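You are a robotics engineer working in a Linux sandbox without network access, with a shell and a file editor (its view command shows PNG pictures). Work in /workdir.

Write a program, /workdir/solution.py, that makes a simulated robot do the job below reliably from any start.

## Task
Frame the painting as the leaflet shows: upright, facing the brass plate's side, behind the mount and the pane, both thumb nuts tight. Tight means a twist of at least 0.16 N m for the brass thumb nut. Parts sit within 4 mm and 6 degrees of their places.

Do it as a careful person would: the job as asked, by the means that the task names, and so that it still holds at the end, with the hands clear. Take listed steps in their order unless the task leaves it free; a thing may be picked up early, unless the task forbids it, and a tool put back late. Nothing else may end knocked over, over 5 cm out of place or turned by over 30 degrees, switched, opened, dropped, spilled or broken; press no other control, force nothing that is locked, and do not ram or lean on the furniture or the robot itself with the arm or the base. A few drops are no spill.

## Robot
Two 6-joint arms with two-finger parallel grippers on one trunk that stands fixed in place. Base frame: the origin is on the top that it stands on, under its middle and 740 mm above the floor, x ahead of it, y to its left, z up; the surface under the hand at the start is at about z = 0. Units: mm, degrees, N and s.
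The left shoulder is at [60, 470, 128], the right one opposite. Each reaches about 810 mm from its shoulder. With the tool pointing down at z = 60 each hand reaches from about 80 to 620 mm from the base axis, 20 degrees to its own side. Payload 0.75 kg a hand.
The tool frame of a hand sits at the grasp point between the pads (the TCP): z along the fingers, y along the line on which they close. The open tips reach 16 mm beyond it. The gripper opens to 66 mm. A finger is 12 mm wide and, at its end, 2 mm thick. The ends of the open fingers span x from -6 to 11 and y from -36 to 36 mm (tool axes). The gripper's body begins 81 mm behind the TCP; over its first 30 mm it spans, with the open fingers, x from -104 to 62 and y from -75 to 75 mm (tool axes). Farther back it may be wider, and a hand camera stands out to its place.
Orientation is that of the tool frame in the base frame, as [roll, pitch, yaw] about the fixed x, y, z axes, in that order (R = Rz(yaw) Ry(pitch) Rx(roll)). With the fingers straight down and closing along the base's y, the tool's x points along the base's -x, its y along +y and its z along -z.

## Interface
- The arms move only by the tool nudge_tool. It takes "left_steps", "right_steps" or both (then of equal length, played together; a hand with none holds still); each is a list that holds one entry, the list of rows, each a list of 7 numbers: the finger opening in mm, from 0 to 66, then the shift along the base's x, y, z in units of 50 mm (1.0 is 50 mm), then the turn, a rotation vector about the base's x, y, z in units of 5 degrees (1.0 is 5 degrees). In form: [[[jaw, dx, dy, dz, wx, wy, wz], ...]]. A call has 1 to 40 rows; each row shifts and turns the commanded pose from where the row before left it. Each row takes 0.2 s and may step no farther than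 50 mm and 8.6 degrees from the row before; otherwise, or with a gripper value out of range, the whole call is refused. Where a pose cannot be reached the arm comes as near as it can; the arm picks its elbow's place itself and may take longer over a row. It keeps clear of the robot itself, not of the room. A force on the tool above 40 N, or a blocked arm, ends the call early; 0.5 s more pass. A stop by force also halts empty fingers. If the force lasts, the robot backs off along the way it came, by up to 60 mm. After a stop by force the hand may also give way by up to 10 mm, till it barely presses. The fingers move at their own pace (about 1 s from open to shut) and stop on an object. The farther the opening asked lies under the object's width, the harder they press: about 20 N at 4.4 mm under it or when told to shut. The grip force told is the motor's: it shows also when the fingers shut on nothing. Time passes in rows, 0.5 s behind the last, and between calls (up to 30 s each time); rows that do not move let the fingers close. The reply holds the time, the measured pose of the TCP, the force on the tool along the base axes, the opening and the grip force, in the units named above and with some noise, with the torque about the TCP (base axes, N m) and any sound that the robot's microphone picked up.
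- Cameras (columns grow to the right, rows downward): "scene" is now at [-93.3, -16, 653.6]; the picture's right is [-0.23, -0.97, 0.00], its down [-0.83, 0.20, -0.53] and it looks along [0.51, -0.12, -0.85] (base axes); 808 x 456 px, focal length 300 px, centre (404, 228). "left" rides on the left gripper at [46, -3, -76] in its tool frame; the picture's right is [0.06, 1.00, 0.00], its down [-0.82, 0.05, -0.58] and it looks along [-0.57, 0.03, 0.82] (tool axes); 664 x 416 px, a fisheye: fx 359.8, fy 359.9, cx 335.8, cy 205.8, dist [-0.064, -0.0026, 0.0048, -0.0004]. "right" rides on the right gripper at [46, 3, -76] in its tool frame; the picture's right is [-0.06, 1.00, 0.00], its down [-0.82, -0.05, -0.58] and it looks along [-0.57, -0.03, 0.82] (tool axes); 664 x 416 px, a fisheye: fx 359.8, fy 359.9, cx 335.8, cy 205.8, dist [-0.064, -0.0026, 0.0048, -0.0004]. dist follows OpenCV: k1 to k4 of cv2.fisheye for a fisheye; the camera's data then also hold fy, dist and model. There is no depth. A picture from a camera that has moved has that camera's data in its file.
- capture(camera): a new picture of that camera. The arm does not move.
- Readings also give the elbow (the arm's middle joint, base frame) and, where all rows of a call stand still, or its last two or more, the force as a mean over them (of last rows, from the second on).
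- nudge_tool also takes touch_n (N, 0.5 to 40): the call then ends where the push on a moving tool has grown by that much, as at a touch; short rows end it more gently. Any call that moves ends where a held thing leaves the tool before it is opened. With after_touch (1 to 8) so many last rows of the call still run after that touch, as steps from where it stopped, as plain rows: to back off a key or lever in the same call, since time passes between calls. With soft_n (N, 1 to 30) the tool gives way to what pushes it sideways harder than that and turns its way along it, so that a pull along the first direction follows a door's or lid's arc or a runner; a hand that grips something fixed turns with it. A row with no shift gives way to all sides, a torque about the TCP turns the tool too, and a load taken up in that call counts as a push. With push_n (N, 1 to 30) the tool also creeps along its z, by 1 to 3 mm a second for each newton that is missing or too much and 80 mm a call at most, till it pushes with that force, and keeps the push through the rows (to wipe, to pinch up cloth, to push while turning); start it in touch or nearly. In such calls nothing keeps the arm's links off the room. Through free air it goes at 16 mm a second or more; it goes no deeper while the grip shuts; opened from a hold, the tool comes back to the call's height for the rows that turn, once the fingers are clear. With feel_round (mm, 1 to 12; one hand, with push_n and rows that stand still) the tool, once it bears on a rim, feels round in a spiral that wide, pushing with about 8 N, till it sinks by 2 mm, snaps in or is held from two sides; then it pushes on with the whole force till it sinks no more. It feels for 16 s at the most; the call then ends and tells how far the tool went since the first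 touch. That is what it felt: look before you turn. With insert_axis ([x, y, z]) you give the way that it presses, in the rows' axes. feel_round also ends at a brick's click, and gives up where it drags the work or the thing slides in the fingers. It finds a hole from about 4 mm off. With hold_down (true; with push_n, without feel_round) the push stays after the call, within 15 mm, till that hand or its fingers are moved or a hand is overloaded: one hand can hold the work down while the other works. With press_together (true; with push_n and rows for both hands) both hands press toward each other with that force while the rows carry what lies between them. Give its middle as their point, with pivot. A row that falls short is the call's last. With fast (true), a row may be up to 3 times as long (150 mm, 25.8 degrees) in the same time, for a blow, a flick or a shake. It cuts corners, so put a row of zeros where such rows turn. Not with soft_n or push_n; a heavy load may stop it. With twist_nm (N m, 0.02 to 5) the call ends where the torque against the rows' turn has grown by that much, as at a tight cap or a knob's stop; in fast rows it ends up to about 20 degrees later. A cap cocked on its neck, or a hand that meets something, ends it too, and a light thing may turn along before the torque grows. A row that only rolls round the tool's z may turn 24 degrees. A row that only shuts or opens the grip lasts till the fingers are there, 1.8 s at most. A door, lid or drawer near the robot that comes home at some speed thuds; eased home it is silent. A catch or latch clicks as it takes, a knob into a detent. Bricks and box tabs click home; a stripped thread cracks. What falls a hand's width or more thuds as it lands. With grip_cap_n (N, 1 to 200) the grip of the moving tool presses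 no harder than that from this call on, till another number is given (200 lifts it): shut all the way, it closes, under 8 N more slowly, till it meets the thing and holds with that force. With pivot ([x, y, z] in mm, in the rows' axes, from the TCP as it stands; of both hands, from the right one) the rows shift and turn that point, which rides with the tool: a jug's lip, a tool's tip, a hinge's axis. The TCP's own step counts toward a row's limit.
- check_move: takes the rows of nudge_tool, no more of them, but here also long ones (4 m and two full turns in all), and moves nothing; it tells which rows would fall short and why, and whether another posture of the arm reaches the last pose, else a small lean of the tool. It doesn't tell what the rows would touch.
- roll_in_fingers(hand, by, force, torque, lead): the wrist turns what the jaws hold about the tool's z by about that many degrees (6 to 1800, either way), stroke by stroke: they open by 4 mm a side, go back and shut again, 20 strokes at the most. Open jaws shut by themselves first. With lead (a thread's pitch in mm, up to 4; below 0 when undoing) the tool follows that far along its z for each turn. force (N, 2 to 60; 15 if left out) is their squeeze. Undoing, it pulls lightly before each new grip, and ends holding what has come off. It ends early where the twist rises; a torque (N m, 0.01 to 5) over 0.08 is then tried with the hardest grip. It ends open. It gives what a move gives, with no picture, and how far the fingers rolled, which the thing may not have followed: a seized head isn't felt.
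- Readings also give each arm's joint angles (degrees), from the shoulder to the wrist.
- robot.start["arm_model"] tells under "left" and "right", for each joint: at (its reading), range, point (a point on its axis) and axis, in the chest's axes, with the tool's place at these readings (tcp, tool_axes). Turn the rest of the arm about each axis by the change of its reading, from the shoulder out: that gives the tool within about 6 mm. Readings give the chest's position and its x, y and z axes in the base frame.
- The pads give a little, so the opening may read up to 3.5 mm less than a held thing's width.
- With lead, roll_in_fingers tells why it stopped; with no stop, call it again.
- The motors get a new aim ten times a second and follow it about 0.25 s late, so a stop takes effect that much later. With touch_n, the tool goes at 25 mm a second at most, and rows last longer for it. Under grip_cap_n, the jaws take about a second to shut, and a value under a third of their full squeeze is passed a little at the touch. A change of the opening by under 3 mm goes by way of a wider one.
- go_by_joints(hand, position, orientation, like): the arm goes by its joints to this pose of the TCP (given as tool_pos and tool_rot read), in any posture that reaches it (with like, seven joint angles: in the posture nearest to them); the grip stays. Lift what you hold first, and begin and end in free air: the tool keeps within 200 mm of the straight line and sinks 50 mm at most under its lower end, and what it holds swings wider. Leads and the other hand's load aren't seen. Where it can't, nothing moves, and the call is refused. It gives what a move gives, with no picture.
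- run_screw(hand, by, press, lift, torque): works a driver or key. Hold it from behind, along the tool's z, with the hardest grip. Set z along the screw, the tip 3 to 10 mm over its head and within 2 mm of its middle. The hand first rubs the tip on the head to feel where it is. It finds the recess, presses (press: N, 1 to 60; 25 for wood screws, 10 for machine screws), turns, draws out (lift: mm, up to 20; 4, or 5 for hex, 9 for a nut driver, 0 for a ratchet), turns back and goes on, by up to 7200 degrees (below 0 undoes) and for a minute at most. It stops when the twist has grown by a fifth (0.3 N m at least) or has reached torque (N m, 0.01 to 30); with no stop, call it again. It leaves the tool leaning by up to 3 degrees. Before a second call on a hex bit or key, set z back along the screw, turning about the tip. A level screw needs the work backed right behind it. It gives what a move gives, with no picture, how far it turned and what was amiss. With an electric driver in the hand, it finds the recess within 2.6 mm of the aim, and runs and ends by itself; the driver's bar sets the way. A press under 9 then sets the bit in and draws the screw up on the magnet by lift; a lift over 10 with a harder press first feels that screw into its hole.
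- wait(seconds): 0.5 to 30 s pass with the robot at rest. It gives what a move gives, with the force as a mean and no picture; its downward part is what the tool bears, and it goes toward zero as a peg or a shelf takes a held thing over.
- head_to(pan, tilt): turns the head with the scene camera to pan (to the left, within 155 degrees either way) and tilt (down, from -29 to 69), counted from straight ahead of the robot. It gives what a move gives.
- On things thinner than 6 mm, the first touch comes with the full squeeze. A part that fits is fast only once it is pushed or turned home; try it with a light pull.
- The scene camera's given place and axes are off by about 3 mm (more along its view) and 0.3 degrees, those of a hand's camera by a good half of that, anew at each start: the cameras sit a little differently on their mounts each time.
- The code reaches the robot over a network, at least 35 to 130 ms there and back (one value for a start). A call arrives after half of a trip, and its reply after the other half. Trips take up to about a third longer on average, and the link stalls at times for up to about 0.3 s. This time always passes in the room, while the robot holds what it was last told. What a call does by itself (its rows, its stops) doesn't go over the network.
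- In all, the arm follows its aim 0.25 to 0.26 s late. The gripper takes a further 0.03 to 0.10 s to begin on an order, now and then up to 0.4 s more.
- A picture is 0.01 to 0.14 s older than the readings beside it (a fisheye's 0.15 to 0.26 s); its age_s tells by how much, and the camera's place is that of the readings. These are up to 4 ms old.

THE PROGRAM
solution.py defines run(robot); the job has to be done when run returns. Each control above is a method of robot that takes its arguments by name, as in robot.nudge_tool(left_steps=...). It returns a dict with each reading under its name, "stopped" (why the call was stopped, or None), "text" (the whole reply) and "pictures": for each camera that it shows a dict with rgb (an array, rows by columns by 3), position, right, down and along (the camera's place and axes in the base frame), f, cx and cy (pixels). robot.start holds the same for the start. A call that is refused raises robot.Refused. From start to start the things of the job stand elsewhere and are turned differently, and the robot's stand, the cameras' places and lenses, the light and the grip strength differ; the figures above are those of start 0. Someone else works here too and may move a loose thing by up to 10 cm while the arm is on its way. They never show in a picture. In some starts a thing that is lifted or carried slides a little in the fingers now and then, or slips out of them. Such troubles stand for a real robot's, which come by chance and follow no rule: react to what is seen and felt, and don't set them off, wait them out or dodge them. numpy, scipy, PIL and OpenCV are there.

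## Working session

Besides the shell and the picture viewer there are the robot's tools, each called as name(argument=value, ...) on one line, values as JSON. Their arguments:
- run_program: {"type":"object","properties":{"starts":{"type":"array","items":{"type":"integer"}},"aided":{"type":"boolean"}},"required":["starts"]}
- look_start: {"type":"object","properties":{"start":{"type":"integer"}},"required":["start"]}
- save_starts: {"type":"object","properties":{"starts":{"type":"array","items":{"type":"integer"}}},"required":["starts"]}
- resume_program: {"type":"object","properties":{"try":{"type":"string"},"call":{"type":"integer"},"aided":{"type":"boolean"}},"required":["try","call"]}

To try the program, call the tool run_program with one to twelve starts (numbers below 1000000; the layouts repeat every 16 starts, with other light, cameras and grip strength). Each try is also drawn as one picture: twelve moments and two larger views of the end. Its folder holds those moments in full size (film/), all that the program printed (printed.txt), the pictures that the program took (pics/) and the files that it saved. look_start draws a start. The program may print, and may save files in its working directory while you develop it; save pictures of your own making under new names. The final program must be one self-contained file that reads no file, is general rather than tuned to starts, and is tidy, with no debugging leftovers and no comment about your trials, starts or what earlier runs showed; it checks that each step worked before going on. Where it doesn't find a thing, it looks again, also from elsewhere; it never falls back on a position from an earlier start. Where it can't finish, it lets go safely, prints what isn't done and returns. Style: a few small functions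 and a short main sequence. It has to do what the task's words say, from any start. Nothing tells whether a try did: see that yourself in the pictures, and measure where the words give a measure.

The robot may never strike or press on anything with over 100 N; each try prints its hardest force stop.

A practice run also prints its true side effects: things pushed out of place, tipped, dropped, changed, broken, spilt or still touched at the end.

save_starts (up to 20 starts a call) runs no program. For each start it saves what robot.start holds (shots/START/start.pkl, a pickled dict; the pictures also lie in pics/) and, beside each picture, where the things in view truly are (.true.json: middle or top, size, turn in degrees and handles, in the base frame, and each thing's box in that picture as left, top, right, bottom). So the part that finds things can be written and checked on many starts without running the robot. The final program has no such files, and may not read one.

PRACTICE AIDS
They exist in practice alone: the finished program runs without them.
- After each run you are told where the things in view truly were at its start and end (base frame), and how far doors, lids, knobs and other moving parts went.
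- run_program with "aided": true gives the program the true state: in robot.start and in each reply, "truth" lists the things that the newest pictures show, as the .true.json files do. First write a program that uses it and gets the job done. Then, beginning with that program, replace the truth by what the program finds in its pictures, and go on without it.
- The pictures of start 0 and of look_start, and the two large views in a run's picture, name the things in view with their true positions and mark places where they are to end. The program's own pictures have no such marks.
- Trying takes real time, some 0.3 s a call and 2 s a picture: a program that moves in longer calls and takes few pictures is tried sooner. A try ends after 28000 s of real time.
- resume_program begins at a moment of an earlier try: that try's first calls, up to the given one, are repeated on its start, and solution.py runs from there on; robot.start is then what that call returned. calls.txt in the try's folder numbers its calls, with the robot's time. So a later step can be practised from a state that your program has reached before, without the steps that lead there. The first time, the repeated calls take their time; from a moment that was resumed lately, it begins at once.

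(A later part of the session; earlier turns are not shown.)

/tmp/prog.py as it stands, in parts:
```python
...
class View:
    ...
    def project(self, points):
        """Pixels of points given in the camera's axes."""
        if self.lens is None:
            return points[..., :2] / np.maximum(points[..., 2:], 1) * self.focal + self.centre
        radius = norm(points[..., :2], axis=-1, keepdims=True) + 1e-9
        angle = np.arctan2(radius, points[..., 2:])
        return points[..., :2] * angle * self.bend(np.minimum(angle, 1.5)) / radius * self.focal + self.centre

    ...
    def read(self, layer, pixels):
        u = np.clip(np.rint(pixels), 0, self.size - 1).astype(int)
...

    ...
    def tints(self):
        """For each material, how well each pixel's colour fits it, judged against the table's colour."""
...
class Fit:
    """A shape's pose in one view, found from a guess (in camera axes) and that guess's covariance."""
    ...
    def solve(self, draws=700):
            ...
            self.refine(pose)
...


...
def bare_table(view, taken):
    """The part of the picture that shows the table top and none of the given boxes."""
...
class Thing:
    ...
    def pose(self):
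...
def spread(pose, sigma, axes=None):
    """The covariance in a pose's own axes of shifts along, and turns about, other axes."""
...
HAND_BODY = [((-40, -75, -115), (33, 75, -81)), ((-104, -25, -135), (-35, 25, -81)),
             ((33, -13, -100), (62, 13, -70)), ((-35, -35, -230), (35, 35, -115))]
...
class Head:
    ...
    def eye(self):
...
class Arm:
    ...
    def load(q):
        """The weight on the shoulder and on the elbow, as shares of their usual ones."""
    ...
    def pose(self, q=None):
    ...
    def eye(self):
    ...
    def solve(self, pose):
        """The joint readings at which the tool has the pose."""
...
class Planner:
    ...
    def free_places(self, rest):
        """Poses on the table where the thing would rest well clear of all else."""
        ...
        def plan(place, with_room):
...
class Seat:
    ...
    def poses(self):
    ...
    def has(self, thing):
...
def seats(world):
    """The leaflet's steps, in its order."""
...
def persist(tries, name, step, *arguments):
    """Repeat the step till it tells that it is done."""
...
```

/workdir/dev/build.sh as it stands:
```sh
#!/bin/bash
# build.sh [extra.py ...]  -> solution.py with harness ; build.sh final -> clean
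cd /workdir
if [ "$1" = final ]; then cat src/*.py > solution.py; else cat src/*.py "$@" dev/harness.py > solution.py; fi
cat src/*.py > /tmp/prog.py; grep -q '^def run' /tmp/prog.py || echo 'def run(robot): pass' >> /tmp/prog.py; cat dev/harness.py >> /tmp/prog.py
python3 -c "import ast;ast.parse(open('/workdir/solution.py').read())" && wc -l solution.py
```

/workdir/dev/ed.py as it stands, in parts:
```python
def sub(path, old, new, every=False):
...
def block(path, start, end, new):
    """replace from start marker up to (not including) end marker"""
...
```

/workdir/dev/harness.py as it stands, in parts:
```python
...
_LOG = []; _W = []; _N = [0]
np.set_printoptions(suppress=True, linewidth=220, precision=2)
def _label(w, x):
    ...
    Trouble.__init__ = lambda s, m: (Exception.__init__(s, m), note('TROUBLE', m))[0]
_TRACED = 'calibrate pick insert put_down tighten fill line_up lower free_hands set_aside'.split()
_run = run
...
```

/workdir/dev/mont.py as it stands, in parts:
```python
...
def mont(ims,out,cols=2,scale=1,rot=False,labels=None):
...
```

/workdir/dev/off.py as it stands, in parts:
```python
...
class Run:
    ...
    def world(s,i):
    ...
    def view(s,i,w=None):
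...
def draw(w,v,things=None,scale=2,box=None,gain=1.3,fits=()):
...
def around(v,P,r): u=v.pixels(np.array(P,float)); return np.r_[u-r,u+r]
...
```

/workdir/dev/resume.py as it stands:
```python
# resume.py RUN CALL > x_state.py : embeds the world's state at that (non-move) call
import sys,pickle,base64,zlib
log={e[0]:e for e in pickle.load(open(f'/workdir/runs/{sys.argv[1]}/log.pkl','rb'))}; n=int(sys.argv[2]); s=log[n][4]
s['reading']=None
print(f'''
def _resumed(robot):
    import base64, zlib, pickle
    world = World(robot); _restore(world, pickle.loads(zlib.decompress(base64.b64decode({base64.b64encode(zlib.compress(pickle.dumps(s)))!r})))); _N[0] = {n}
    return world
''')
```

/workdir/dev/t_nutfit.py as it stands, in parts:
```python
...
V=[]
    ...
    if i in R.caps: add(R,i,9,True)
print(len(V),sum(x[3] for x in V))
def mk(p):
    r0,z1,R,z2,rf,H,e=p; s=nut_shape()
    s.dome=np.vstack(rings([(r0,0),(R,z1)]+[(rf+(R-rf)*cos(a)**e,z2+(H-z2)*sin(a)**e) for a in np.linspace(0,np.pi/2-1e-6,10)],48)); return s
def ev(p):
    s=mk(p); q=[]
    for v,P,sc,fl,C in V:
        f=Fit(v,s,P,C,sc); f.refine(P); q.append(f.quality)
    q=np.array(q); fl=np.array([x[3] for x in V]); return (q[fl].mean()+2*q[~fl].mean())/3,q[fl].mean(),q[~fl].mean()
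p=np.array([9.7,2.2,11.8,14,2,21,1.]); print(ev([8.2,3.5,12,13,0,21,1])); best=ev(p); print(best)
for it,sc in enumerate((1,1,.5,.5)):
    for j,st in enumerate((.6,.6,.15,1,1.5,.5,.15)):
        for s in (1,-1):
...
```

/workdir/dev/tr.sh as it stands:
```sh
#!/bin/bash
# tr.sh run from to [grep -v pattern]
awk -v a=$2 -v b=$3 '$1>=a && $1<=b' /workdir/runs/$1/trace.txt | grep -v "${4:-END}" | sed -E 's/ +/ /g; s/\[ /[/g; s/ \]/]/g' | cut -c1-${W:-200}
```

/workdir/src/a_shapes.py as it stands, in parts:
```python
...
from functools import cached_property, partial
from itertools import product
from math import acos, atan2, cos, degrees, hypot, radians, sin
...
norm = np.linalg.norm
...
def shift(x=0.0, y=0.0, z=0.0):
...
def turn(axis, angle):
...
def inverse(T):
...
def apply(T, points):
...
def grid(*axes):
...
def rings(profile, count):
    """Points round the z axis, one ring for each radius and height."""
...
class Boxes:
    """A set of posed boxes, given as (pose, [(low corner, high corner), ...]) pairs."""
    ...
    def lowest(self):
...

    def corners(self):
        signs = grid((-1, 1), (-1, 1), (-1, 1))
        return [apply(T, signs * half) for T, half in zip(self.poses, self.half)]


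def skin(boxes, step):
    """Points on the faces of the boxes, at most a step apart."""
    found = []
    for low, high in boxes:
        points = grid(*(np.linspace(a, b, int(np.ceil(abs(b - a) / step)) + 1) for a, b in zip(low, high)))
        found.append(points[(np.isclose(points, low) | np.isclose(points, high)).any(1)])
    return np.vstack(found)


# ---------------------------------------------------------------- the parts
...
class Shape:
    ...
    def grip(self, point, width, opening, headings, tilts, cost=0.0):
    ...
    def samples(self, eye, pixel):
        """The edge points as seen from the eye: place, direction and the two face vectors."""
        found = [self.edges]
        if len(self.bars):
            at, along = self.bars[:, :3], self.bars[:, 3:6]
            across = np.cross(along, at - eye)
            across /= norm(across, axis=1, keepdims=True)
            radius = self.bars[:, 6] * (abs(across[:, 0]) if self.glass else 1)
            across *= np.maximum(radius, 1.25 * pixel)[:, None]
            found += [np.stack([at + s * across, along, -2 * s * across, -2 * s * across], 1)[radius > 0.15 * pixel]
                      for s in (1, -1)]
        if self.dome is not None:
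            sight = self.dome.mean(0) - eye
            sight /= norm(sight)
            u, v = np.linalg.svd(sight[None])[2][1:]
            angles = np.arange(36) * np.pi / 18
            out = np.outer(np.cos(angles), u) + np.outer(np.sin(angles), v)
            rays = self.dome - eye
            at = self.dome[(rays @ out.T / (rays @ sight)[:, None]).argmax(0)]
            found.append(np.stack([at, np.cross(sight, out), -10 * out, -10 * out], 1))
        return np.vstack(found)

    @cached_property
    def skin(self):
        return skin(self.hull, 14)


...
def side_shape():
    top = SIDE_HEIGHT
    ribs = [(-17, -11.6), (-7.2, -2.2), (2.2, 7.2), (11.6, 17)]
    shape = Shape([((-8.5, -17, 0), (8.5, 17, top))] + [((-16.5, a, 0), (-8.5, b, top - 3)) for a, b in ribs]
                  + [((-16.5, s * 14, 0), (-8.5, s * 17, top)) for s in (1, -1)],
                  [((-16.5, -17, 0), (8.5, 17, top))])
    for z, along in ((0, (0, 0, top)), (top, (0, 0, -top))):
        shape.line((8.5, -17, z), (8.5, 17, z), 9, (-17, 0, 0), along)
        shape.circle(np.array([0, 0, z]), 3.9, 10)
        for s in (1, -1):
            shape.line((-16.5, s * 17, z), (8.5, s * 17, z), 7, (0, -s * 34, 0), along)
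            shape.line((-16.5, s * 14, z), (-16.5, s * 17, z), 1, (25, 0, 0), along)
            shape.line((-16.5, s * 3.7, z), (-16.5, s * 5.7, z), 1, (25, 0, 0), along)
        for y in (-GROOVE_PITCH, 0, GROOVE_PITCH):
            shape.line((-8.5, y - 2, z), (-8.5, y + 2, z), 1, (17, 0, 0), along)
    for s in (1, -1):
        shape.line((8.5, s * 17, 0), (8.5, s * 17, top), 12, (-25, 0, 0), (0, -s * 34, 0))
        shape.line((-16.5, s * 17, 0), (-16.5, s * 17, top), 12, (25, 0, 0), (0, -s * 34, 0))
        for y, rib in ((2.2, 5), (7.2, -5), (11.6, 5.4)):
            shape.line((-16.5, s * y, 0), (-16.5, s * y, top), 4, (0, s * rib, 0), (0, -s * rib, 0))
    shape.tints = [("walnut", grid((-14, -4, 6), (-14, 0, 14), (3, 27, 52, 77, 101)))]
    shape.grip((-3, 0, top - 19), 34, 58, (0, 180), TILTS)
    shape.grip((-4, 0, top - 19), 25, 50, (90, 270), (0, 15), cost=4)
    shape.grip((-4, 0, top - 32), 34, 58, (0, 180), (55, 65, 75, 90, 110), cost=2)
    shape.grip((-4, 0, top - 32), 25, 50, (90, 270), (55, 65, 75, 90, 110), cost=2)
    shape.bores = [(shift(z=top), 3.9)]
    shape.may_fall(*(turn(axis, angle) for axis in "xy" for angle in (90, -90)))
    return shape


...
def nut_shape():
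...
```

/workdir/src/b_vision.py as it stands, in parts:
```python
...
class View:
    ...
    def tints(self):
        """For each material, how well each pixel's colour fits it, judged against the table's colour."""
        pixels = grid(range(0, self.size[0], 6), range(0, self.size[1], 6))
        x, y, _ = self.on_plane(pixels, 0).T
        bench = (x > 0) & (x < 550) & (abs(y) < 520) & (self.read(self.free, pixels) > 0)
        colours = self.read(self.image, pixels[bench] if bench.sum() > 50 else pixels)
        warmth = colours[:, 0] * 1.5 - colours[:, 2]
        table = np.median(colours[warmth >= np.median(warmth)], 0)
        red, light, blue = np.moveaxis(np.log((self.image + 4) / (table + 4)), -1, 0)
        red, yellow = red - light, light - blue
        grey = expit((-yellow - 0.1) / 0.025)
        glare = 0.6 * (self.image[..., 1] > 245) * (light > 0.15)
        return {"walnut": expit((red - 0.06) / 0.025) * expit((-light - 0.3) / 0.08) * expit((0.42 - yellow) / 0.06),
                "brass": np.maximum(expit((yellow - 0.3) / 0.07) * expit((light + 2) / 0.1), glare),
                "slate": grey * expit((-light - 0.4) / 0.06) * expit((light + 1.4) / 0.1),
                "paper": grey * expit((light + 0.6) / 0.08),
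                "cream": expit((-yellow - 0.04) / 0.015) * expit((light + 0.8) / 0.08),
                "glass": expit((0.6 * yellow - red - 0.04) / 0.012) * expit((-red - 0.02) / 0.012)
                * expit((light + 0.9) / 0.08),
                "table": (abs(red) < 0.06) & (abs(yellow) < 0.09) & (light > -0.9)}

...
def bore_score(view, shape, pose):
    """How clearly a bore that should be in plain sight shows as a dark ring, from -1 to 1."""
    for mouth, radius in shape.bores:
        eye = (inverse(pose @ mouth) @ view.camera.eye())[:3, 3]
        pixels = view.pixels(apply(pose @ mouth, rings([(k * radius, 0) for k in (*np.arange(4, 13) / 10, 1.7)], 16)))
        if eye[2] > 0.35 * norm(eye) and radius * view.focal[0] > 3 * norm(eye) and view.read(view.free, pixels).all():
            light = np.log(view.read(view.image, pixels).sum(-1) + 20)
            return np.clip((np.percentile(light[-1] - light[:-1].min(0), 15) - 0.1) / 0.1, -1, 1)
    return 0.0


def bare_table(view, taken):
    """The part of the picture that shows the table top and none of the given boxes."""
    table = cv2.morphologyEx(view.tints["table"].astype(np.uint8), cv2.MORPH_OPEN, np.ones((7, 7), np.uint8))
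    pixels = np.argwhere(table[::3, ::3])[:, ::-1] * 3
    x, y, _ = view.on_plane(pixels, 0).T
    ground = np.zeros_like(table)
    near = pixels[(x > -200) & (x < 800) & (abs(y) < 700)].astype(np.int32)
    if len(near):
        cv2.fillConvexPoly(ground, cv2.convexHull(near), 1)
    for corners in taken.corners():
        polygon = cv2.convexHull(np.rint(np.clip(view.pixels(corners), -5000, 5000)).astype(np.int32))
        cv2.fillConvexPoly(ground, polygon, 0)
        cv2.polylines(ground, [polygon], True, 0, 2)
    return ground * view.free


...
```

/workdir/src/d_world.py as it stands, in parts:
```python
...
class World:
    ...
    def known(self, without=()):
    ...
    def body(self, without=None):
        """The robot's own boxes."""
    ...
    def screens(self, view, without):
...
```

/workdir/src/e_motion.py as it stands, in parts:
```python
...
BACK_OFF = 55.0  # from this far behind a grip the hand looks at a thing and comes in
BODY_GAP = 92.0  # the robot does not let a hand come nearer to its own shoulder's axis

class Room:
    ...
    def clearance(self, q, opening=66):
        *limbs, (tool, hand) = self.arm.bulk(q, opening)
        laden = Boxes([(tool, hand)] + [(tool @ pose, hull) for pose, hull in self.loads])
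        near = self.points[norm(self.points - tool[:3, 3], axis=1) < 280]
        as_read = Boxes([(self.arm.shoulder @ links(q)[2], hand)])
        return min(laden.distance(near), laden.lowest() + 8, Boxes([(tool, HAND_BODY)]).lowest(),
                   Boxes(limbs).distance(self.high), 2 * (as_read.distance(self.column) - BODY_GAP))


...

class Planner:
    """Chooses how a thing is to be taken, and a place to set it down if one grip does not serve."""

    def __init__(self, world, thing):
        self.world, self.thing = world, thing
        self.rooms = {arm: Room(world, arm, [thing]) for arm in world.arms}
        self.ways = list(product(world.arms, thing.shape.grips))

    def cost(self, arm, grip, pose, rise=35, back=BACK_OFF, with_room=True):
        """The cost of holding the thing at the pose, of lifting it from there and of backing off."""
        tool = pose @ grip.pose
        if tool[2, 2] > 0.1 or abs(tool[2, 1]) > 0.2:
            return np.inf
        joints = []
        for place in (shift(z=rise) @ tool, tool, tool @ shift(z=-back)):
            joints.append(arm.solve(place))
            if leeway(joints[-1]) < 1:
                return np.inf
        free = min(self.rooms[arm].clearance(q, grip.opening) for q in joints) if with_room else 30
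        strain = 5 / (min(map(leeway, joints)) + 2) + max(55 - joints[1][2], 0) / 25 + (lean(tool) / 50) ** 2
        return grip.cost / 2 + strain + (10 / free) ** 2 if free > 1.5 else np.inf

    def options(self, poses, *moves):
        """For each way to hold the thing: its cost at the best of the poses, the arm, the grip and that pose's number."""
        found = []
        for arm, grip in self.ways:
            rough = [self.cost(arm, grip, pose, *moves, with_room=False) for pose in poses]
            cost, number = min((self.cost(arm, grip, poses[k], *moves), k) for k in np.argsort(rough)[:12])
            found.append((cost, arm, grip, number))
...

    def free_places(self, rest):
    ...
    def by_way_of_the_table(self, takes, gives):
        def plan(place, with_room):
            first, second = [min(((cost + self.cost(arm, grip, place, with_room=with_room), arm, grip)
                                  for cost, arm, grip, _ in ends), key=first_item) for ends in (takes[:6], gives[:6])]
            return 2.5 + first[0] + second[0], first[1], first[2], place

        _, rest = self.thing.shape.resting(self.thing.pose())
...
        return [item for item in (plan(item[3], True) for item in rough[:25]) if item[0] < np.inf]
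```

View /workdir/pics/a.png

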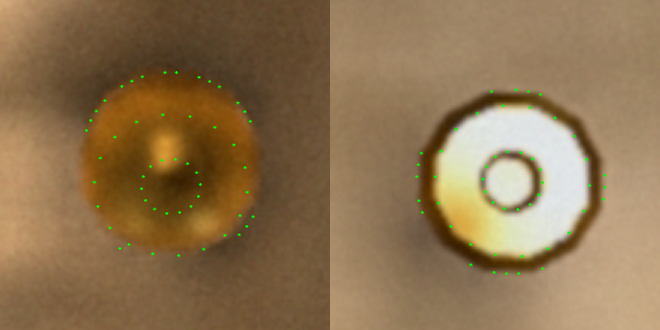

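```bash
cd /workdir/dev && python3 - <<'E'
from ed import *
sub('b','glare = 0.6 * (self.image[..., 1] > 245) * (light > 0.15)','glare = 0.7 * expit((light - 0.25) / 0.03)')
sub('b','(*np.arange(4, 13) / 10, 1.7)','(*np.arange(6, 13) / 10, 1.5)')
sub('b','light[:-1].min(0), 15) - 0.1) / 0.1, -1, 1)','light[:-1].min(0), 25) - 0.0) / 1, -9, 9)')
sub('a','''    shape.grip((-4, 0, top - 32), 34, 58, (0, 180), (55, 65, 75, 90, 110), cost=2)
    shape.grip((-4, 0, top - 32), 25, 50, (90, 270), (55, 65, 75, 90, 110), cost=2)
''','''    for width, headings in ((34, (0, 180)), (25, (90, 270))):
        shape.grip((-4, 0, top - 32), width, width + 24, headings, (55, 65, 75, 90), cost=2)
        for z in (20, top / 2, top - 20):
            shape.grip((-4, 0, z), width, width + 12, headings, (90, 110), cost=3)
''')
sub('e','''        self.ways = list(product(world.arms, thing.shape.grips))
''','''        grips = [grip for grip in thing.shape.grips if comes_from_above(thing.pose() @ grip.pose)]
        self.ways = list(product(world.arms, grips))
''')
sub('e','''        if tool[2, 2] > 0.1 or abs(tool[2, 1]) > 0.2:
''','''        if not comes_from_above(tool):
''')
sub('e','''class Planner:''','''def comes_from_above(tool):
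    """Whether the fingers close level at the pose, and the hand's body stays off the table."""
    return tool[2, 2] < 0.1 and abs(tool[2, 1]) < 0.2 and apply(tool, HAND_CORNERS)[:, 2].min() > 8


class Planner:''')
sub('e','''BODY_GAP = ''','''HAND_CORNERS = skin(HAND_BODY, 200)
BODY_GAP = ''')
sub('e','Boxes([(tool, HAND_BODY)]).lowest()','apply(tool, HAND_CORNERS)[:, 2].min()')
sub('e','''        return [item for item in (plan(item[3], True) for item in rough[:25]) if item[0] < np.inf]
''','''        return feasible((plan(item[3], True) for item in feasible(rough)), 25)
''')
sub('e','''            rough = [self.cost(arm, grip, pose, *moves, with_room=False) for pose in poses]
            cost, number = min((self.cost(arm, grip, poses[k], *moves), k) for k in np.argsort(rough)[:12])
            found.append((cost, arm, grip, number))
        return sorted((item for item in found if item[0] < np.inf), key=first_item)
''','''            rough = feasible((self.cost(arm, grip, pose, *moves, with_room=False), k) for k, pose in enumerate(poses))
            found += feasible(((self.cost(arm, grip, poses[k], *moves), arm, grip, k) for _, k in rough), 12)[:1]
        return feasible(found)
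''')
sub('e','''        rough = sorted((plan(place, False) for place in self.free_places(rest)), key=first_item)
        return feasible((plan(item[3], True) for item in feasible(rough)), 25)
''','''        rough = feasible(plan(place, False) for place in self.free_places(rest))
        return feasible((plan(place, True) for *_, place in rough), 25)
''')
sub('e','''def comes_from_above(tool):''','''def feasible(options, most=None):
    """The first so many options whose cost, their first item, is finite; the cheapest comes first."""
    return sorted(islice((option for option in options if option[0] < np.inf), most), key=first_item)


def comes_from_above(tool):''')
sub('a','from itertools import product','from itertools import islice, product')
E
./build.sh; sed -i 's/BAD%d.%c\[0\] if bad else ..))/BAD%d'"'"'%c[0] if bad else '"''"')+"(%.2f)"%max(S))/' t_ident.py; (python3 t_ident.py '01[23]_*' & python3 t_ident.py '014_*'; wait) > /tmp/id.txt; grep -o "s\*\?0\.[0-9]*/[0-9.]*" /tmp/id.txt | cut -d/ -f2 | sort | uniq -c | tr '\n' ' '; echo; grep -v "start30\|start19" /tmp/id.txt | grep -o "t\*\?0\.[^(]*([-0-9.]*" | cut -d'(' -f2 | sort -n | tail -8 | tr '\n' ' '; grep "start30\|start19" /tmp/id.txt | cut -c1-330;  (python3 t_fall.py 1 12 & python3 t_fall.py 2 12; wait) 2>&1 | sed 's/\[[^]]*|//' | cut -c1-200
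```

```text
1900 solution.py
      1 0.6       2 0.7       6 0.8       5 0.9       2 1.0       8 1.1       6 1.2       4 1.3       5 1.4       8 1.5       4 1.6       6 1.7       1 1.8       2 1.9 
0.02 0.04 0.06 0.06 0.06 0.07 0.08 0.18 014_start19 s0.64/1.1(1.24) s0.75/1.5(1.70) t0.63/0.0(0.00) t0.84/0.0(0.00) t0.85/0.0 BAD352(0.35) t0.84/0.0 BAD381(0.43) t0.83/0.0 BAD410(0.35) t0.83/0.0 BAD439(0.35) t0.83/0.0 BAD468(0.35) t0.84/0.0 BAD497(0.33) t0.84/0.0 BAD526(0.35)
014_start30 s0.60/1.6(1.76) s0.58/0.9(0.93) s0.65/1.1(1.07) s0.63/0.9(0.91) s0.69/1.2(1.21) s0.67/0.8(0.91) t0.72/0.0(0.00) t0.73/0.0 BAD296(0.79) t0.64/1.2(1.23) t0.58/1.4(1.44) t0.64/1.4(1.17) t0.65/1.2(1.18) t0.71/1.5(1.54) t0.59/1.3(1.25)
<sys>:0: UserWarning: Gimbal lock detected. Setting third angle to zero since it is not possible to uniquely determine all angles.
7 side  51.9 -90.0 0.0] r25 >65(133,-22,1) l0 OK 3s
13 side  -90.0 0.0 -66.9] r0 >0(182,-136,0) r35 >55(132,-137,1) r0 OK 7s
3 thumb nut  62.0 90.0 0.0] r52 >38(210,-180,1) r0 >0(130,-20,1) l0 OK 9s
10 side  90.0 0.0 -88.7] r35 >55(128,-63,1) l20 OK 3s
5 thumb nut  -180.0 0.0 -112.4] r38 >52(335,-149,0) r0 >0(419,-225,0) r52 >38(370,-340,1) r0 >0(130,-20,1) l0 OK 13s
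<sys>:0: UserWarning: Gimbal lock detected. Setting third angle to zero since it is not possible to uniquely determine all angles.
8 side  157.6 90.0 0.0] r54 >36(248,-177,1) r0 OK 3s
13 thumb nut  180.0 0.0 -70.8] r38 >52(280,-180,0) r0 >0(285,-131,0) r52 >38(170,-140,1) r0 OK 9s
15 side  -90.0 0.0 73.2] r35 >55(253,-178,1) r0 OK 3s
0 thumb nut  -174.7 90.0 0.0] r0 >0(419,-225,0) r52 >38(210,-180,1) r0 OK 6s
11 thumb nut  180.0 0.0 -27.8] r52 >38(259,-225,0) r38 >52(410,-300,1) r0 >0(130,-20,1) l0 OK 10s
11 side  165.2 90.0 0.0] r15 >75(410,-296,1) r10 OK 3s
14 side  -141.0 90.0 0.0] r25 >65(128,-137,1) l20 OK 3s
11 thumb nut  180.0 0.0 5.8] r38 >52(401,-295,0) r0 >0(410,-250,0) r52 >38(250,-220,1) r0 OK 9s
6 side  -90.0 0.0 -169.7] r35 >55(213,-138,1) r20 OK 3s
5 thumb nut  180.0 0.0 140.8] r38 >52(335,-149,0) r0 >0(419,-225,0) r52 >38(370,-340,1) r0 >0(130,20,1) l0 OK 12s
0 thumb nut  53.1 90.0 0.0] r38 >52(410,-220,1) r0 OK 2s
15 side  90.0 0.0 -41.6] r25 >65(128,-263,1) r28 OK 2s
10 side  -90.0 0.0 -176.6] r35 >55(293,-98,1) r20 OK 2s
13 thumb nut  64.9 90.0 0.0] r38 >52(290,-180,1) r0 >0(130,20,1) l0 OK 10s
7 thumb nut  180.0 0.0 -33.6] r38 >52(335,-149,0) r0 >0(285,-91,0) r52 >38(210,-180,1) r0 >0(130,20,1) l0 OK 13s
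12 side  -90.0 0.0 -61.4] r25 >65(213,-178,1) r10 OK 2s
9 thumb nut  180.0 0.0 8.2] r0 >0(170,-60,-1) r52 >38(241,-215,0) r0 >0(139,-95,0) r52 >38(250,-220,1) r0 >0(130,20,1) l0 OK 22s
5 side  107.3 90.0 0.0] r25 >65(127,-98,1) r0 >0(170,-64,1) l20 OK 7s
0 thumb nut  -138.6 90.0 0.0] r38 >52(410,-220,1) r0 >0(130,-20,1) l0 OK 8s
```

```bash
cd /workdir/dev && python3 - <<'E'
from ed import *
sub('b','light[:-1].min(0), 25) - 0.0) / 1, -9, 9)','light[:-1].min(0), 25) - 0.25) / 0.08, -1, 1)')
sub('dev/harness.py',"_TRACED = 'calibrate pick","_TRACED = 'look_again look_from_above lose calibrate pick")
sub('dev/harness.py',"np.set_printoptions(","import warnings as _wa; _wa.simplefilter('ignore', UserWarning)\nnp.set_printoptions(")
E
cat x_notight.py; cat > x_res.py <<'E'

def run(robot):
    world = _resumed(robot)
    for t in world.things: t.last_foot = t.pose()[:2, 3] if t.known else np.array(_FOOT)
    steps = seats(world)
    for seat in steps: seat.done = any(p.known and seat.has(p) for p in seat.parts)
    for seat in [s for s in steps if not s.done][:_COUNT]:
        if not persist(12, seat.name, fill, world, seat): break
    persist(3, "standing clear", stand_clear, world, seat)
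    print([int(s.done) for s in steps])
E
python3 resume.py 014_start30 293 > x_state.py; echo "_FOOT=(353,-405); _COUNT=1" >> x_state.py; ./build.sh dev/x_state.py dev/x_res.py dev/x_notight.py
```

```text
def tighten(world, arm, nut, seat, cameras):
    grip_nut_afresh(world, arm, nut, cameras); arm.roll(100, 8); seat.holds = lambda thing: seat.gap(thing)[0] < 4
1921 solution.py
```

resume_program(try="014_start30", call=293, aided=true)

```text
start 30: the program ran to its end; ended at 735 s after 68 calls; force stops 0; side effects: none; picture: runs/016_start30/film.png
truly, at the start (base frame, mm): grooved frame side middle [173.0, -84.0, 52.0], turned -5.0 degrees; grooved frame side middle [180.0, -235.0, 52.0], turned 56.0 degrees; wheat field painting middle [164.0, 305.0, 65.0], turned -98.0 degrees; cream window mount middle [273.0, 289.0, 65.0], turned -98.0 degrees; clear pane middle [219.0, 297.0, 65.0], turned -98.0 degrees; frame top rail middle [299.0, -253.0, 11.0], turned 71.0 degrees; brass thumb nut middle [147.0, -367.0, 11.0], turned -129.0 degrees; brass thumb nut middle [357.0, -404.0, 11.0], turned -93.0 degrees; slate plinth middle [280.0, 0.0, 83.0], turned -90.0 degrees; slotted block middle [219.0, 297.0, 15.0], turned -98.0 degrees; leaflet middle [498.0, -391.0, 133.0], turned -91.0 degrees
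truly, at the end (base frame, mm): grooved frame side middle [280.0, 83.0, 88.0], turned 88.0 degrees; grooved frame side middle [280.0, -83.0, 88.0], turned -90.0 degrees; wheat field painting middle [289.0, 0.0, 87.0], turned -90.0 degrees; cream window mount middle [280.0, 2.0, 87.0], turned -90.0 degrees; clear pane middle [270.0, 1.0, 87.0], turned -90.0 degrees; frame top rail middle [280.0, 0.0, 146.0], turned 90.0 degrees; brass thumb nut middle [280.0, -86.0, 172.0], turned -124.0 degrees; brass thumb nut middle [332.0, -434.0, 11.0], turned 5.0 degrees; leaflet middle [498.0, -391.0, 133.0], turned -91.0 degrees; slotted block middle [219.0, 297.0, 15.0], turned -98.0 degrees
right thumb nut: the thumb nut is not where it was
[1, 1, 1, 1, 1, 1, 1, 0]
calls 361 cpu 21 troubles 1
```

```bash
cd /workdir/dev && echo "_COUNT=2" >> x_state.py; ./build.sh dev/x_state.py dev/x_res.py dev/x_notight.py
```

```text
1922 solution.py
```

resume_program(try="014_start30", call=293, aided=true)

```text
start 30: the program ran to its end; ended at 1219 s after 215 calls; force stops 0; side effects: none; picture: runs/017_start30/film.png
truly, at the start (base frame, mm): grooved frame side middle [173.0, -84.0, 52.0], turned -5.0 degrees; grooved frame side middle [180.0, -235.0, 52.0], turned 56.0 degrees; wheat field painting middle [164.0, 305.0, 65.0], turned -98.0 degrees; cream window mount middle [273.0, 289.0, 65.0], turned -98.0 degrees; clear pane middle [219.0, 297.0, 65.0], turned -98.0 degrees; frame top rail middle [299.0, -253.0, 11.0], turned 71.0 degrees; brass thumb nut middle [147.0, -367.0, 11.0], turned -129.0 degrees; brass thumb nut middle [357.0, -404.0, 11.0], turned -93.0 degrees; slate plinth middle [280.0, 0.0, 83.0], turned -90.0 degrees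; slotted block middle [219.0, 297.0, 15.0], turned -98.0 degrees; leaflet middle [498.0, -391.0, 133.0], turned -91.0 degrees
truly, at the end (base frame, mm): grooved frame side middle [280.0, 84.0, 88.0], turned 89.0 degrees; grooved frame side middle [280.0, -83.0, 88.0], turned -90.0 degrees; wheat field painting middle [289.0, 1.0, 87.0], turned -90.0 degrees; cream window mount middle [280.0, 2.0, 87.0], turned -90.0 degrees; clear pane middle [270.0, 1.0, 87.0], turned -90.0 degrees; frame top rail middle [280.0, 1.0, 146.0], turned 90.0 degrees; brass thumb nut middle [280.0, -86.0, 172.0], turned -127.0 degrees; brass thumb nut middle [137.0, -100.0, 12.0], turned 55.0 degrees; leaflet middle [498.0, -391.0, 133.0], turned -91.0 degrees; slotted block middle [219.0, 297.0, 15.0], turned -98.0 degrees
right thumb nut: the thumb nut is not where it was
left thumb nut: the thumb nut is not where it was
left thumb nut: the thumb nut is not where it was
left thumb nut: the right arm was stopped in row 9 (right hand): the held thing left the tool; the commanded pose is now the measured one
left thumb nut: the thumb nut is not where it was
left thumb nut: the thumb nut is not where it was
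left thumb nut: the thumb nut is not where it was
left thumb nut: the thumb nut is not where it was
left thumb nut: the thumb nut is not where it was
left thumb nut: the thumb nut is not where it was
left thumb nut: the thumb nut is not where it was
[1, 1, 1, 1, 1, 1, 1, 0]
calls 508 cpu 92 troubles 11
```

```bash
cd /workdir && W=190 dev/tr.sh 017_start30 355 450 "fits\|leaflet\|block\|plinth\|> search\|> choose\|free_hands\|capture\|head_to\|confirm\|fill\|go_by\|< pick\|< look\|< put" | sed 's/thumb nut/N/g; s/lag \[[^]]*\]//; s/Tz.*//' | awk '!/move/ || /w (0|1|2)/' | cut -c1-190
```

```text
358 move r 3 t 718.00 [276.4 -85.9 181.6 | -179.9 -0.1 29.8]  w 22.60 
359 move r 15 t 721.50 [276.6 -86.5 181.1 | 179.8 0.0 -69.9]  w 22.60 
359 < tighten None N10[276.2 -86.3 162.0 | 0.0 0.0 60.1]
363 = True N10[276.2 -86.1 162.1 | 0.0 0.0 60.2] mid [276.2 -86.1 172.6] TRUE [280.0, -86.0, 172.0] -127 0 Q l.66 r.68 l.67 r.67 r.68 l.67
363 < insert None N10[276.2 -86.1 162.1 | 0.0 0.0 60.2]
367 = True N9[327.9 -435.0 20.8 | -180.0 -0.0 175.2] mid [327.9 -435. 10.3] TRUE [332.0, -434.0, 11.0] 5 180 Q h.65 h.66
367 > look_from_above N9[327.9 -435.0 20.8 | -180.0 -0.0 175.2]
369 < search q0.75 N9[327.5 -435.0 20.9 | -180.0 -0.0 -178.8]
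369 < search q0.72 N9[327.6 -434.9 21.0 | -180.0 -0.0 -178.9]
370 < choose (10.50 right grip[-1.8 -3.0 0.0 | 0.0 0.0 60.0] [170.0 -60.0 21.0 | 180.0 0.0 30.0])
370 > pick right N9[327.6 -434.9 21.0 | -180.0 -0.0 -178.9] grip[-1.8 -3.0 0.0 | 0.0 0.0 60.0] 35
372 < search q0.56 N9[327.9 -434.6 20.9 | -180.0 0.0 -179.9]
374 = True N9[327.9 -434.6 20.9 | -180.0 0.0 178.3] mid [327.9 -434.6 10.4] TRUE [332.0, -434.0, 11.0] 5 180 Q r.51 r.51
378 move r 3 t 767.00 [329.1 -437.6 20.8 | 179.9 0.1 118.3]  w 22.90 
379 move r 8 t 769.20 [328.3 -438.0 54.1 | 179.8 0.2 118.1]  w 22.90 
381 = True N9[326.8 -435.2 54.6 | 179.6 -0.0 178.1] mid [326.8 -435.1 44.1] TRUE [330.0, -434.0, 43.0] 5 180 inhand [3.1 0.1 -0.6 | -0.5 0.3 -60.0] Q r.50 h.63 r.51 h.61 h.64 r.46
381 > put_down N9[326.8 -435.2 54.6 | 179.6 -0.0 178.1] [170.0 -60.0 21.0 | 180.0 0.0 30.0]
382 move r 40 t 778.70 [165.5 -58.1 181.6 | -179.9 0.7 -30.1]  w 22.90 
383 move r 7 t 780.60 [164.8 -57.4 53.8 | -179.8 0.9 -29.9]  w 22.90 
385 = True N9[167.1 -59.2 54.1 | -179.9 0.0 30.1] mid [167.1 -59.2 43.6] TRUE [172.0, -58.0, 44.0] -143 179 inhand [3.1 0.1 -0.7 | -0.7 0.3 -60.0] Q r.51 h.00 r.52 h.00 h.00 r.52
386 move r 7 t 783.30 [166.8 -59.4 25.5 | -179.9 0.8 -30.1]  w 22.90 
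387 move r 4 t 784.60 [166.9 -59.8 20.2 | -179.9 1.0 -30.2]  w 22.90 
392 = True N9[169.7 -61.2 21.0 | 180.0 -0.0 29.9] mid [169.7 -61.2 10.5] TRUE [174.0, -61.0, 11.0] -144 180 Q h.84 h.84
392 > look_from_above N9[169.7 -61.2 21.0 | 180.0 -0.0 29.9]
394 < search None N9[169.7 -61.2 21.0 | 180.0 -0.0 29.9]
395 < choose (6.44 right grip[-4.9 0.0 1.7 | 0.0 -52.0 180.0] [259.1 -265.2 12.0 | -150.0 90.0 0.0])
395 > pick right N9[169.7 -61.2 21.0 | 180.0 -0.0 29.9] grip[-4.9 0.0 1.7 | 0.0 -52.0 180.0] 35
397 < search q0.57 N9[173.5 -58.1 0.3 | -0.0 0.0 -151.1]
397 TROUBLE the N is not where it was
400 = True N9[170.9 -61.5 0.3 | -0.0 0.0 -150.5] mid [170.9 -61.5 10.8] TRUE [174.0, -61.0, 11.0] -144 180 Q h.49 h.86
400 < choose (2.10 left grip[1.8 -3.0 18.0 | 180.0 0.0 120.0] 4)
400 > pick left N9[170.9 -61.5 0.3 | -0.0 0.0 -150.5] grip[1.8 -3.0 18.0 | 180.0 0.0 120.0] 35
403 < search q0.55 N9[169.0 -60.4 21.0 | 180.0 0.0 29.3]
403 TROUBLE the N is not where it was
407 = True N9[169.2 -60.6 21.2 | 180.0 0.0 28.7] mid [169.2 -60.6 10.7] TRUE [174.0, -61.0, 11.0] -144 180 Q h.82 h.84
407 > look_from_above N9[169.2 -60.6 21.2 | 180.0 0.0 28.7]
409 < search None N9[169.2 -60.6 21.2 | 180.0 0.0 28.7]
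410 < choose (6.49 right grip[-8.3 0.0 5.1 | 0.0 38.0 0.0] [295.2 -189.1 12.0 | -120.0 90.0 0.0])
410 > pick right N9[169.2 -60.6 21.2 | 180.0 0.0 28.7] grip[-8.3 0.0 5.1 | 0.0 38.0 0.0] 35
413 < search q0.67 N9[169.8 -60.5 20.9 | 180.0 0.0 32.3]
415 = True N9[169.4 -60.5 20.8 | 180.0 0.0 35.3] mid [169.4 -60.5 10.3] TRUE [174.0, -61.0, 11.0] -144 180 Q r.59 r.59
419 move r 3 t 891.20 [162.8 -63.1 17.4 | -179.3 -38.3 34.6]  w 22.90 
420 move r 9 t 893.60 [163.2 -62.9 49.4 | -179.7 -37.7 34.5]  w 22.90 
422 = True N9[169.7 -57.9 52.9 | -180.0 0.5 34.7] mid [169.6 -57.9 42.4] TRUE [174.0, -58.0, 43.0] -144 179 inhand [9.4 -0.2 2.2 | -0.2 -38.1 0.0] Q r.52 h.73 r.53 h.74 h.74 r.54
422 > put_down N9[169.7 -57.9 52.9 | -180.0 0.5 34.7] [295.2 -189.1 12.0 | -120.0 90.0 0.0]
423 move r 37 t 897.20 [161.8 -61.6 195.9 | -179.0 -37.8 34.2]  w 0.00 
423 TROUBLE the right arm was stopped in row 9 (right hand): the held thing left the tool; the commanded pose is now the measured one
423 > lose N9[168.9 -56.5 199.9 | -179.4 0.4 34.8] left N
423 > forget N9[168.9 -56.5 199.9 | -179.4 0.4 34.8]
423 < forget None N9
423 < lose None N9
424 move r 3 t 898.60 [162.7 -61.8 193.8 | -179.0 -38.1 34.2]  w 12.10 
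425 move r 8 t 900.80 [142.0 -77.2 216.0 | 179.5 -37.6 35.1]  w 12.10 
427 move r 39 t 910.00 [260.8 -486.9 303.4 | 179.9 0.1 175.0]  w 12.10 
429 < search q0.81 N9[168.6 -72.5 -0.0 | -0.0 -0.0 -0.4]
429 < choose (2.20 left grip[-3.0 1.7 18.0 | 180.0 0.0 -30.0] 2)
429 > pick left N9[168.6 -72.5 -0.0 | -0.0 -0.0 -0.4] grip[-3.0 1.7 18.0 | 180.0 0.0 -30.0] 35
432 < search q0.63 N9[163.9 -65.0 11.9 | -171.5 90.0 131.2]
432 TROUBLE the N is not where it was
436 = True N9[162.9 -63.7 11.9 | -8.7 90.0 -70.2] mid [167.9 -72.9 11.9] TRUE [173.0, -71.0, 12.0] -163 124 Q h.61 h.67
436 > look_from_above N9[162.9 -63.7 11.9 | -8.7 90.0 -70.2]
438 < search None N9[162.9 -63.7 11.9 | -8.7 90.0 -70.2]
439 < choose (13.77 left grip[-9.7 0.0 10.2 | 0.0 70.0 0.0] [140.5 140.0 12.0 | -180.0 90.0 0.0])
439 > pick left N9[162.9 -63.7 11.9 | -8.7 90.0 -70.2] grip[-9.7 0.0 10.2 | 0.0 70.0 0.0] 35
441 < search q0.48 N9[167.6 -72.1 -0.0 | 0.0 0.0 -63.0]
441 TROUBLE the N is not where it was
445 = True N9[167.8 -72.2 -0.0 | 0.0 -0.0 -63.0] mid [167.8 -72.2 10.5] TRUE [173.0, -71.0, 12.0] -163 124 Q h.77 h.81
445 < choose (2.20 left grip[-3.0 -1.8 18.0 | 180.0 0.0 30.0] 1)
445 > pick left N9[167.8 -72.2 -0.0 | 0.0 -0.0 -63.0] grip[-3.0 -1.8 18.0 | 180.0 0.0 30.0] 35
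448 < search q0.57 N9[165.3 -79.9 12.0 | 173.6 90.0 -113.6]
448 TROUBLE the N is not where it was
```

```bash
cd /workdir/dev && grep "TRUE" ../runs/017_start30/trace.txt | grep "nut9" | awk '$1>440{print $1}' | tr '\n' ' '; grep "TRUE" ../runs/017_start30/trace.txt | grep "nut9" | awk '$1>440' | sed 's/.*TRUE//; s/inhand.*//; s/Q.*//' | uniq | tr '\n' ';'; cat > t_x.py <<'E'
from off import *
R=Run('017_start30'); ims=[]
for i in [c for c in R.caps if c>392 and R.log[c][2]['camera']!='scene']:
    w,v=R.view(i); t=w.things[9]
    if not t.known: continue
    c=apply(t.pose(),(0,0,10)); d=norm(c-v.camera.eye()[:3,3]); r=int(22*360/d)
    T=[x for x in R.log[i][3]['truth'] if 'nut' in x['name'] and x['centre'][2]<100]
    ims.append((cv2.resize(draw(w,v,[],100/r,around(v,c,r),1.3),(200,200)),'%d t%s'%(i,T[0]['tilt'] if T else '')))
mont([x[0] for x in ims],'../pics/a.png',7,labels=[x[1] for x in ims])
w,v=R.view(394); t=w.things[9]
g=bare_table(v,Boxes([(o.pose(),o.shape.hull) for o in w.known([t])]+w.body(v.camera))); print(g.mean(), bare_table(v,Boxes([(o.pose(),o.shape.hull) for o in w.known([t])])).mean(), v.tints['table'].mean())
E
python3 t_x.py
```

```text
445 452 461 471 479 486 491 494 502  [173.0, -71.0, 12.0] -163 124 ; [172.0, -71.0, 44.0] -162 125 ; [137.0, -100.0, 48.0] 55 124 ; [137.0, -100.0, 12.0] 55 126 ;0.0 0.4565280352177943 0.4980088623725672
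```

View /workdir/pics/a.png

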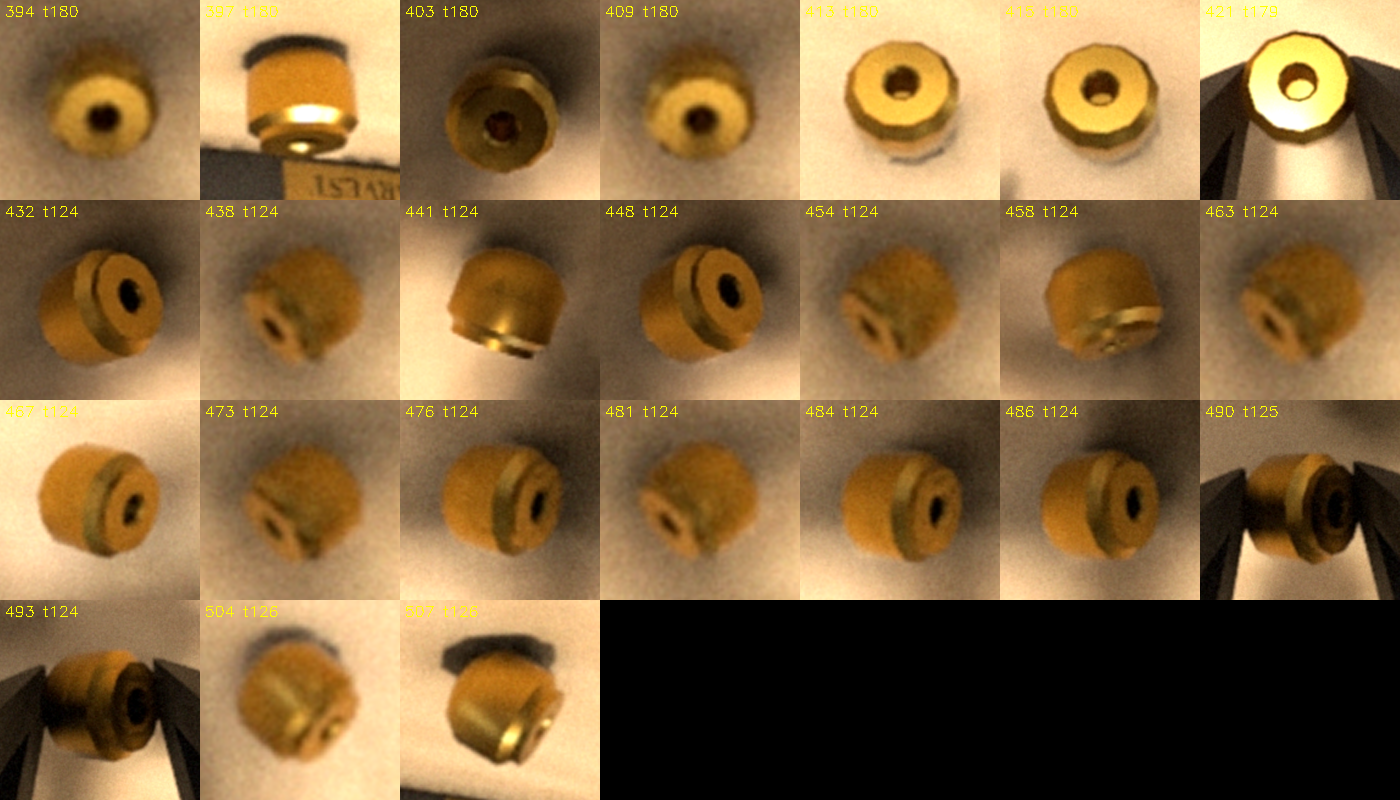

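```bash
cd /workdir/dev && python3 - <<'E'
from ed import *
block('a','    def corners(self):','\n\ndef skin(','''    def lattices(self):
        steps = grid(*[np.linspace(-1, 1, 5)] * 3)
        return [apply(T, steps * half) for T, half in zip(self.poses, self.half)]
''')
block('b','    for corners in taken.corners():','    return ground * view.free','''    back = inverse(view.camera.eye())
    for points in taken.lattices():
        points = apply(back, points)
        ahead = points[points[:, 2] > 0.25 * norm(points, axis=1)]
        if len(ahead):
            polygon = cv2.convexHull(np.rint(view.project(ahead)).astype(np.int32))
            cv2.fillConvexPoly(ground, polygon, 0)
            cv2.polylines(ground, [polygon], True, 0, 2)
''')
block('a','''            sight = self.dome.mean(0) - eye''','''        return np.vstack(found)

    @cached''','''            found.append(self.silhouette(eye))
''')
sub('a','''    @cached_property
    def skin(self):''','''    def silhouette(self, eye, count=36):
        """Evenly spaced edge points round the outline of a turned part."""
        sight, u, v = np.linalg.svd([self.dome.mean(0) - eye])[2]
        flat = (self.dome - eye) @ np.c_[u, v] / abs((self.dome - eye) @ sight)[:, None]
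        loop = cv2.convexHull(np.float32(flat * 1000), returnPoints=False).ravel()
        loop = np.r_[loop, loop[0]]
        way = np.r_[0, norm(np.diff(flat[loop], axis=0), axis=1).cumsum()]

        def along(values, lead):
            places = (np.arange(count) + lead) * way[-1] / count
            return np.transpose([np.interp(places, way, column) for column in values[loop].T])

        tangents = along(flat, 0.9) - along(flat, 0.1)
        tangents /= norm(tangents, axis=1, keepdims=True)
        inward = 10 * tangents @ [v, -u]
        return np.stack([along(self.dome, 0.5), tangents @ [u, v], inward, inward], 1)

    @cached_property
    def skin(self):''')
E
./build.sh; python3 - <<'E'
s=open('t_nutfit.py').read()
s=s.replace("print(len(V),","""R=Run('017_start30')
for i in (397,403,413,415,432,441,448,458,467,476,484,507):
    w,v=R.view(i); t=w.things[9]; T=[x for x in R.log[i][3]['truth'] if 'nut' in x['name'] and x['centre'][2]<100][0]
    s=mk([9.7,5,11.8,16,9.6,19.5,5,21]); c=apply(t.pose(),(0,0,10.5)); F=[]
    for a in range(0,360,15 if T['tilt']<170 else 360):
        g=shift(*c[:2],11.5)@turn('z',a)@turn('y',T['tilt'])@shift(z=-10.5)
        F.append(Fit(v,s,inverse(v.camera.eye())@g,spread(g,(4,4,2,.5,.5,6)),w.screens(v,[t])).solve())
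    f=max(F,key=lambda f:f.quality); P=v.camera.eye()@f.pose; print(i,round(f.quality,2),round(degrees(atan2(P[1,2],P[0,2]))),end='; ')
    V.append((v,f.pose,w.screens(v,[t]),True,spread(P,(.7,.7,.7,.3,.3,2))))
print(len(V),""")
i=s.index('def mk(p)'); j=s.index('def ev(p)')
s=s[:i]+s[j:]
s=s.replace('V=[]','''V=[]
def mk(p):
    r0,z1,R,z2,r3,z3,rf,H=p; s=nut_shape()
    s.dome=np.vstack(rings([(r0,0),(R,z1),(R,z2),(r3,z3),(rf,H)],48)); return s''')
s=s.replace("p=np.array([9.7,2.2,11.8,14,2,21,1.]); print(ev([8.2,3.5,12,13,0,21,1]))","p=np.array([9.7,5,11.8,16,9.6,19.5,5,21.])").replace("(.6,.6,.15,1,1.5,.5,.15)","(.5,.5,.15,.6,.5,.5,1,.4)")
open('t_nutfit.py','w').write(s)
E
python3 t_nutfit.py | sed 's/np.float64//g'
```

```text
1915 solution.py
397 0.52 37; 403 0.59 -143; 413 0.7 8; 415 0.68 11; 432 0.71 99; 441 0.61 96; 448 0.7 98; 458 0.56 102; 467 0.66 98; 476 0.57 95; 484 0.6 95; 507 0.53 -46; 56 19
((0.6715909566566616), (0.6269681833440423), (0.6939023433129713))
[ 9.7  6.  11.8 16.   8.6 19.5  5.  21.4] ((0.6892525979814151), (0.6519736275911188), (0.7078920831765633))
[ 9.7  6.  11.8 15.4  8.6 19.5  4.  21.4] ((0.6902292370680875), (0.6527739537847831), (0.7089568787097398))
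[ 9.45  5.25 11.88 15.4   8.6  19.5   4.5  21.2 ] ((0.6981535964949798), (0.6555078745769831), (0.7194764574539783))
[ 9.7   5.25 11.8  15.4   8.6  19.5   5.   21.2 ] ((0.6997477253604387), (0.6629978704049176), (0.7181226528381993))
```

```bash
cd /workdir && W=230 dev/tr.sh 014_start19 315 321 "fits\|leaflet\|block\|plinth\|capture" | sed 's/thumb nut/N/g; s/lag \[[^]]*\]//' | cut -c1-230 | head -12; cd dev; python3 - <<'E'
import pickle
for r,c in (('014_start19',321),('017_start30',423),('014_start13',43),('014_start30',289)):
    L={e[0]:e for e in pickle.load(open(f'../runs/{r}/log.pkl','rb'))}; e=L[c]
    import numpy as np
    rows=np.array(e[2]['right_steps'][0]); print(r,L[c-1][3]['t'],e[3]['t'],len(rows),(rows[:,3].cumsum()*50).round()[:32],L[c-1][3]['right_gripper_force']); print('   ',[l for l in e[3]['text'].split('\n') if not l.startswith(('left','right','chest','head','t:'))][:3])
E
```

```text
315 move r 3 t 612.70 [193.5 -395.9 20.5 | -179.8 -19.7 -138.8]  w 47.70 Tz 0.06 
316 move r 3 t 613.90 [193.3 -396.1 19.9 | -179.9 -19.7 -138.8]  w 47.70 Tz 0.05 
317 move r 3 t 615.60 [193.3 -396.0 19.4 | -179.9 -19.7 -138.8]  w 22.60 Tz -0.05 
318 move r 8 t 617.80 [193.8 -395.3 53.4 | -179.7 -19.8 -138.8]  w 22.60 Tz 0.00 
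320 = True N9[190.8 -398.1 33.7 | -0.0 -0.2 -48.8] mid [190.8 -398.1 44.2] TRUE [192.0, -397.0, 44.0] 104 0 inhand [-2.8 0.0 19.9 | -160.3 -0.1 -90.0] Q r.59 h.00 r.64 h.00 h.00 r.64
320 < pick None N9[190.8 -398.1 33.7 | -0.0 -0.2 -48.8]
320 > put_down N9[190.8 -398.1 33.7 | -0.0 -0.2 -48.8] [130.0 60.0 0.0 | 0.0 0.0 -150.0]
321 move r 36 t 625.20 [133.2 56.5 183.0 | -179.7 -19.4 120.0]  w 0.00 Tz -0.00 stopped in row 30 (right hand): the held thing left the tool; the commanded pose is now the measured one hear
321 TROUBLE the right arm was stopped in row 30 (right hand): the held thing left the tool; the commanded pose is now the measured one
321 > fill left N
321 > free_hands left N
321 > forget N9[131.2 59.9 163.3 | 0.4 -0.2 -149.9]Traceback (most recent call last):
  File "<stdin>", line 5, in <module>
KeyError: 't'
```

```bash
cd /workdir/dev; python3 - <<'E'
import pickle, numpy as np
np.set_printoptions(linewidth=200,suppress=True)
for r,c in (('014_start19',321),('017_start30',423),('014_start13',43),('014_start30',289)):
    L={e[0]:e for e in pickle.load(open(f'../runs/{r}/log.pkl','rb'))}; e=L[c]
    rows=np.array(e[2]['right_steps'][0]); print(r,e[3]['t'],len(rows),(rows[:,3].cumsum()*50).round().astype(int)[:32]); print('   ',[l[:150] for l in e[3]['text'].split('\n') if not l.startswith(('left','right','chest','head pan','t:'))][:3])
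E
```

```text
014_start19 625.2 36 [ 27  56  79 102 126 149 173 196 201 205 209 213 215 218 219 221 221 222 221 220 219 217 215 212 209 206 179 152 129 106  84  61]
    ['heard: thud', 'stopped in row 30 (right hand): the held thing left the tool; the commanded pose is now the measured one']
017_start30 897.2 37 [ 20  39  59  82 106 129 153 176 199 188 178 168 161 154 149 145 143 143 143 146 149 154 161 169 177 187 198 174 150 126 102  78]
    ['stopped in row 9 (right hand): the held thing left the tool; the commanded pose is now the measured one']
014_start13 102.3 33 [  0  26  52  75  99 122 125 128 131 134 136 139 141 143 144 146 147 149 150 151 151 152 152 152 153 152 152 152 152 152 152 152]
    ['stopped in row 9 (right hand): the held thing left the tool; the commanded pose is now the measured one']
014_start30 595.0 9 [ 8 17 23 29 35 41 46 46 46]
    []
```

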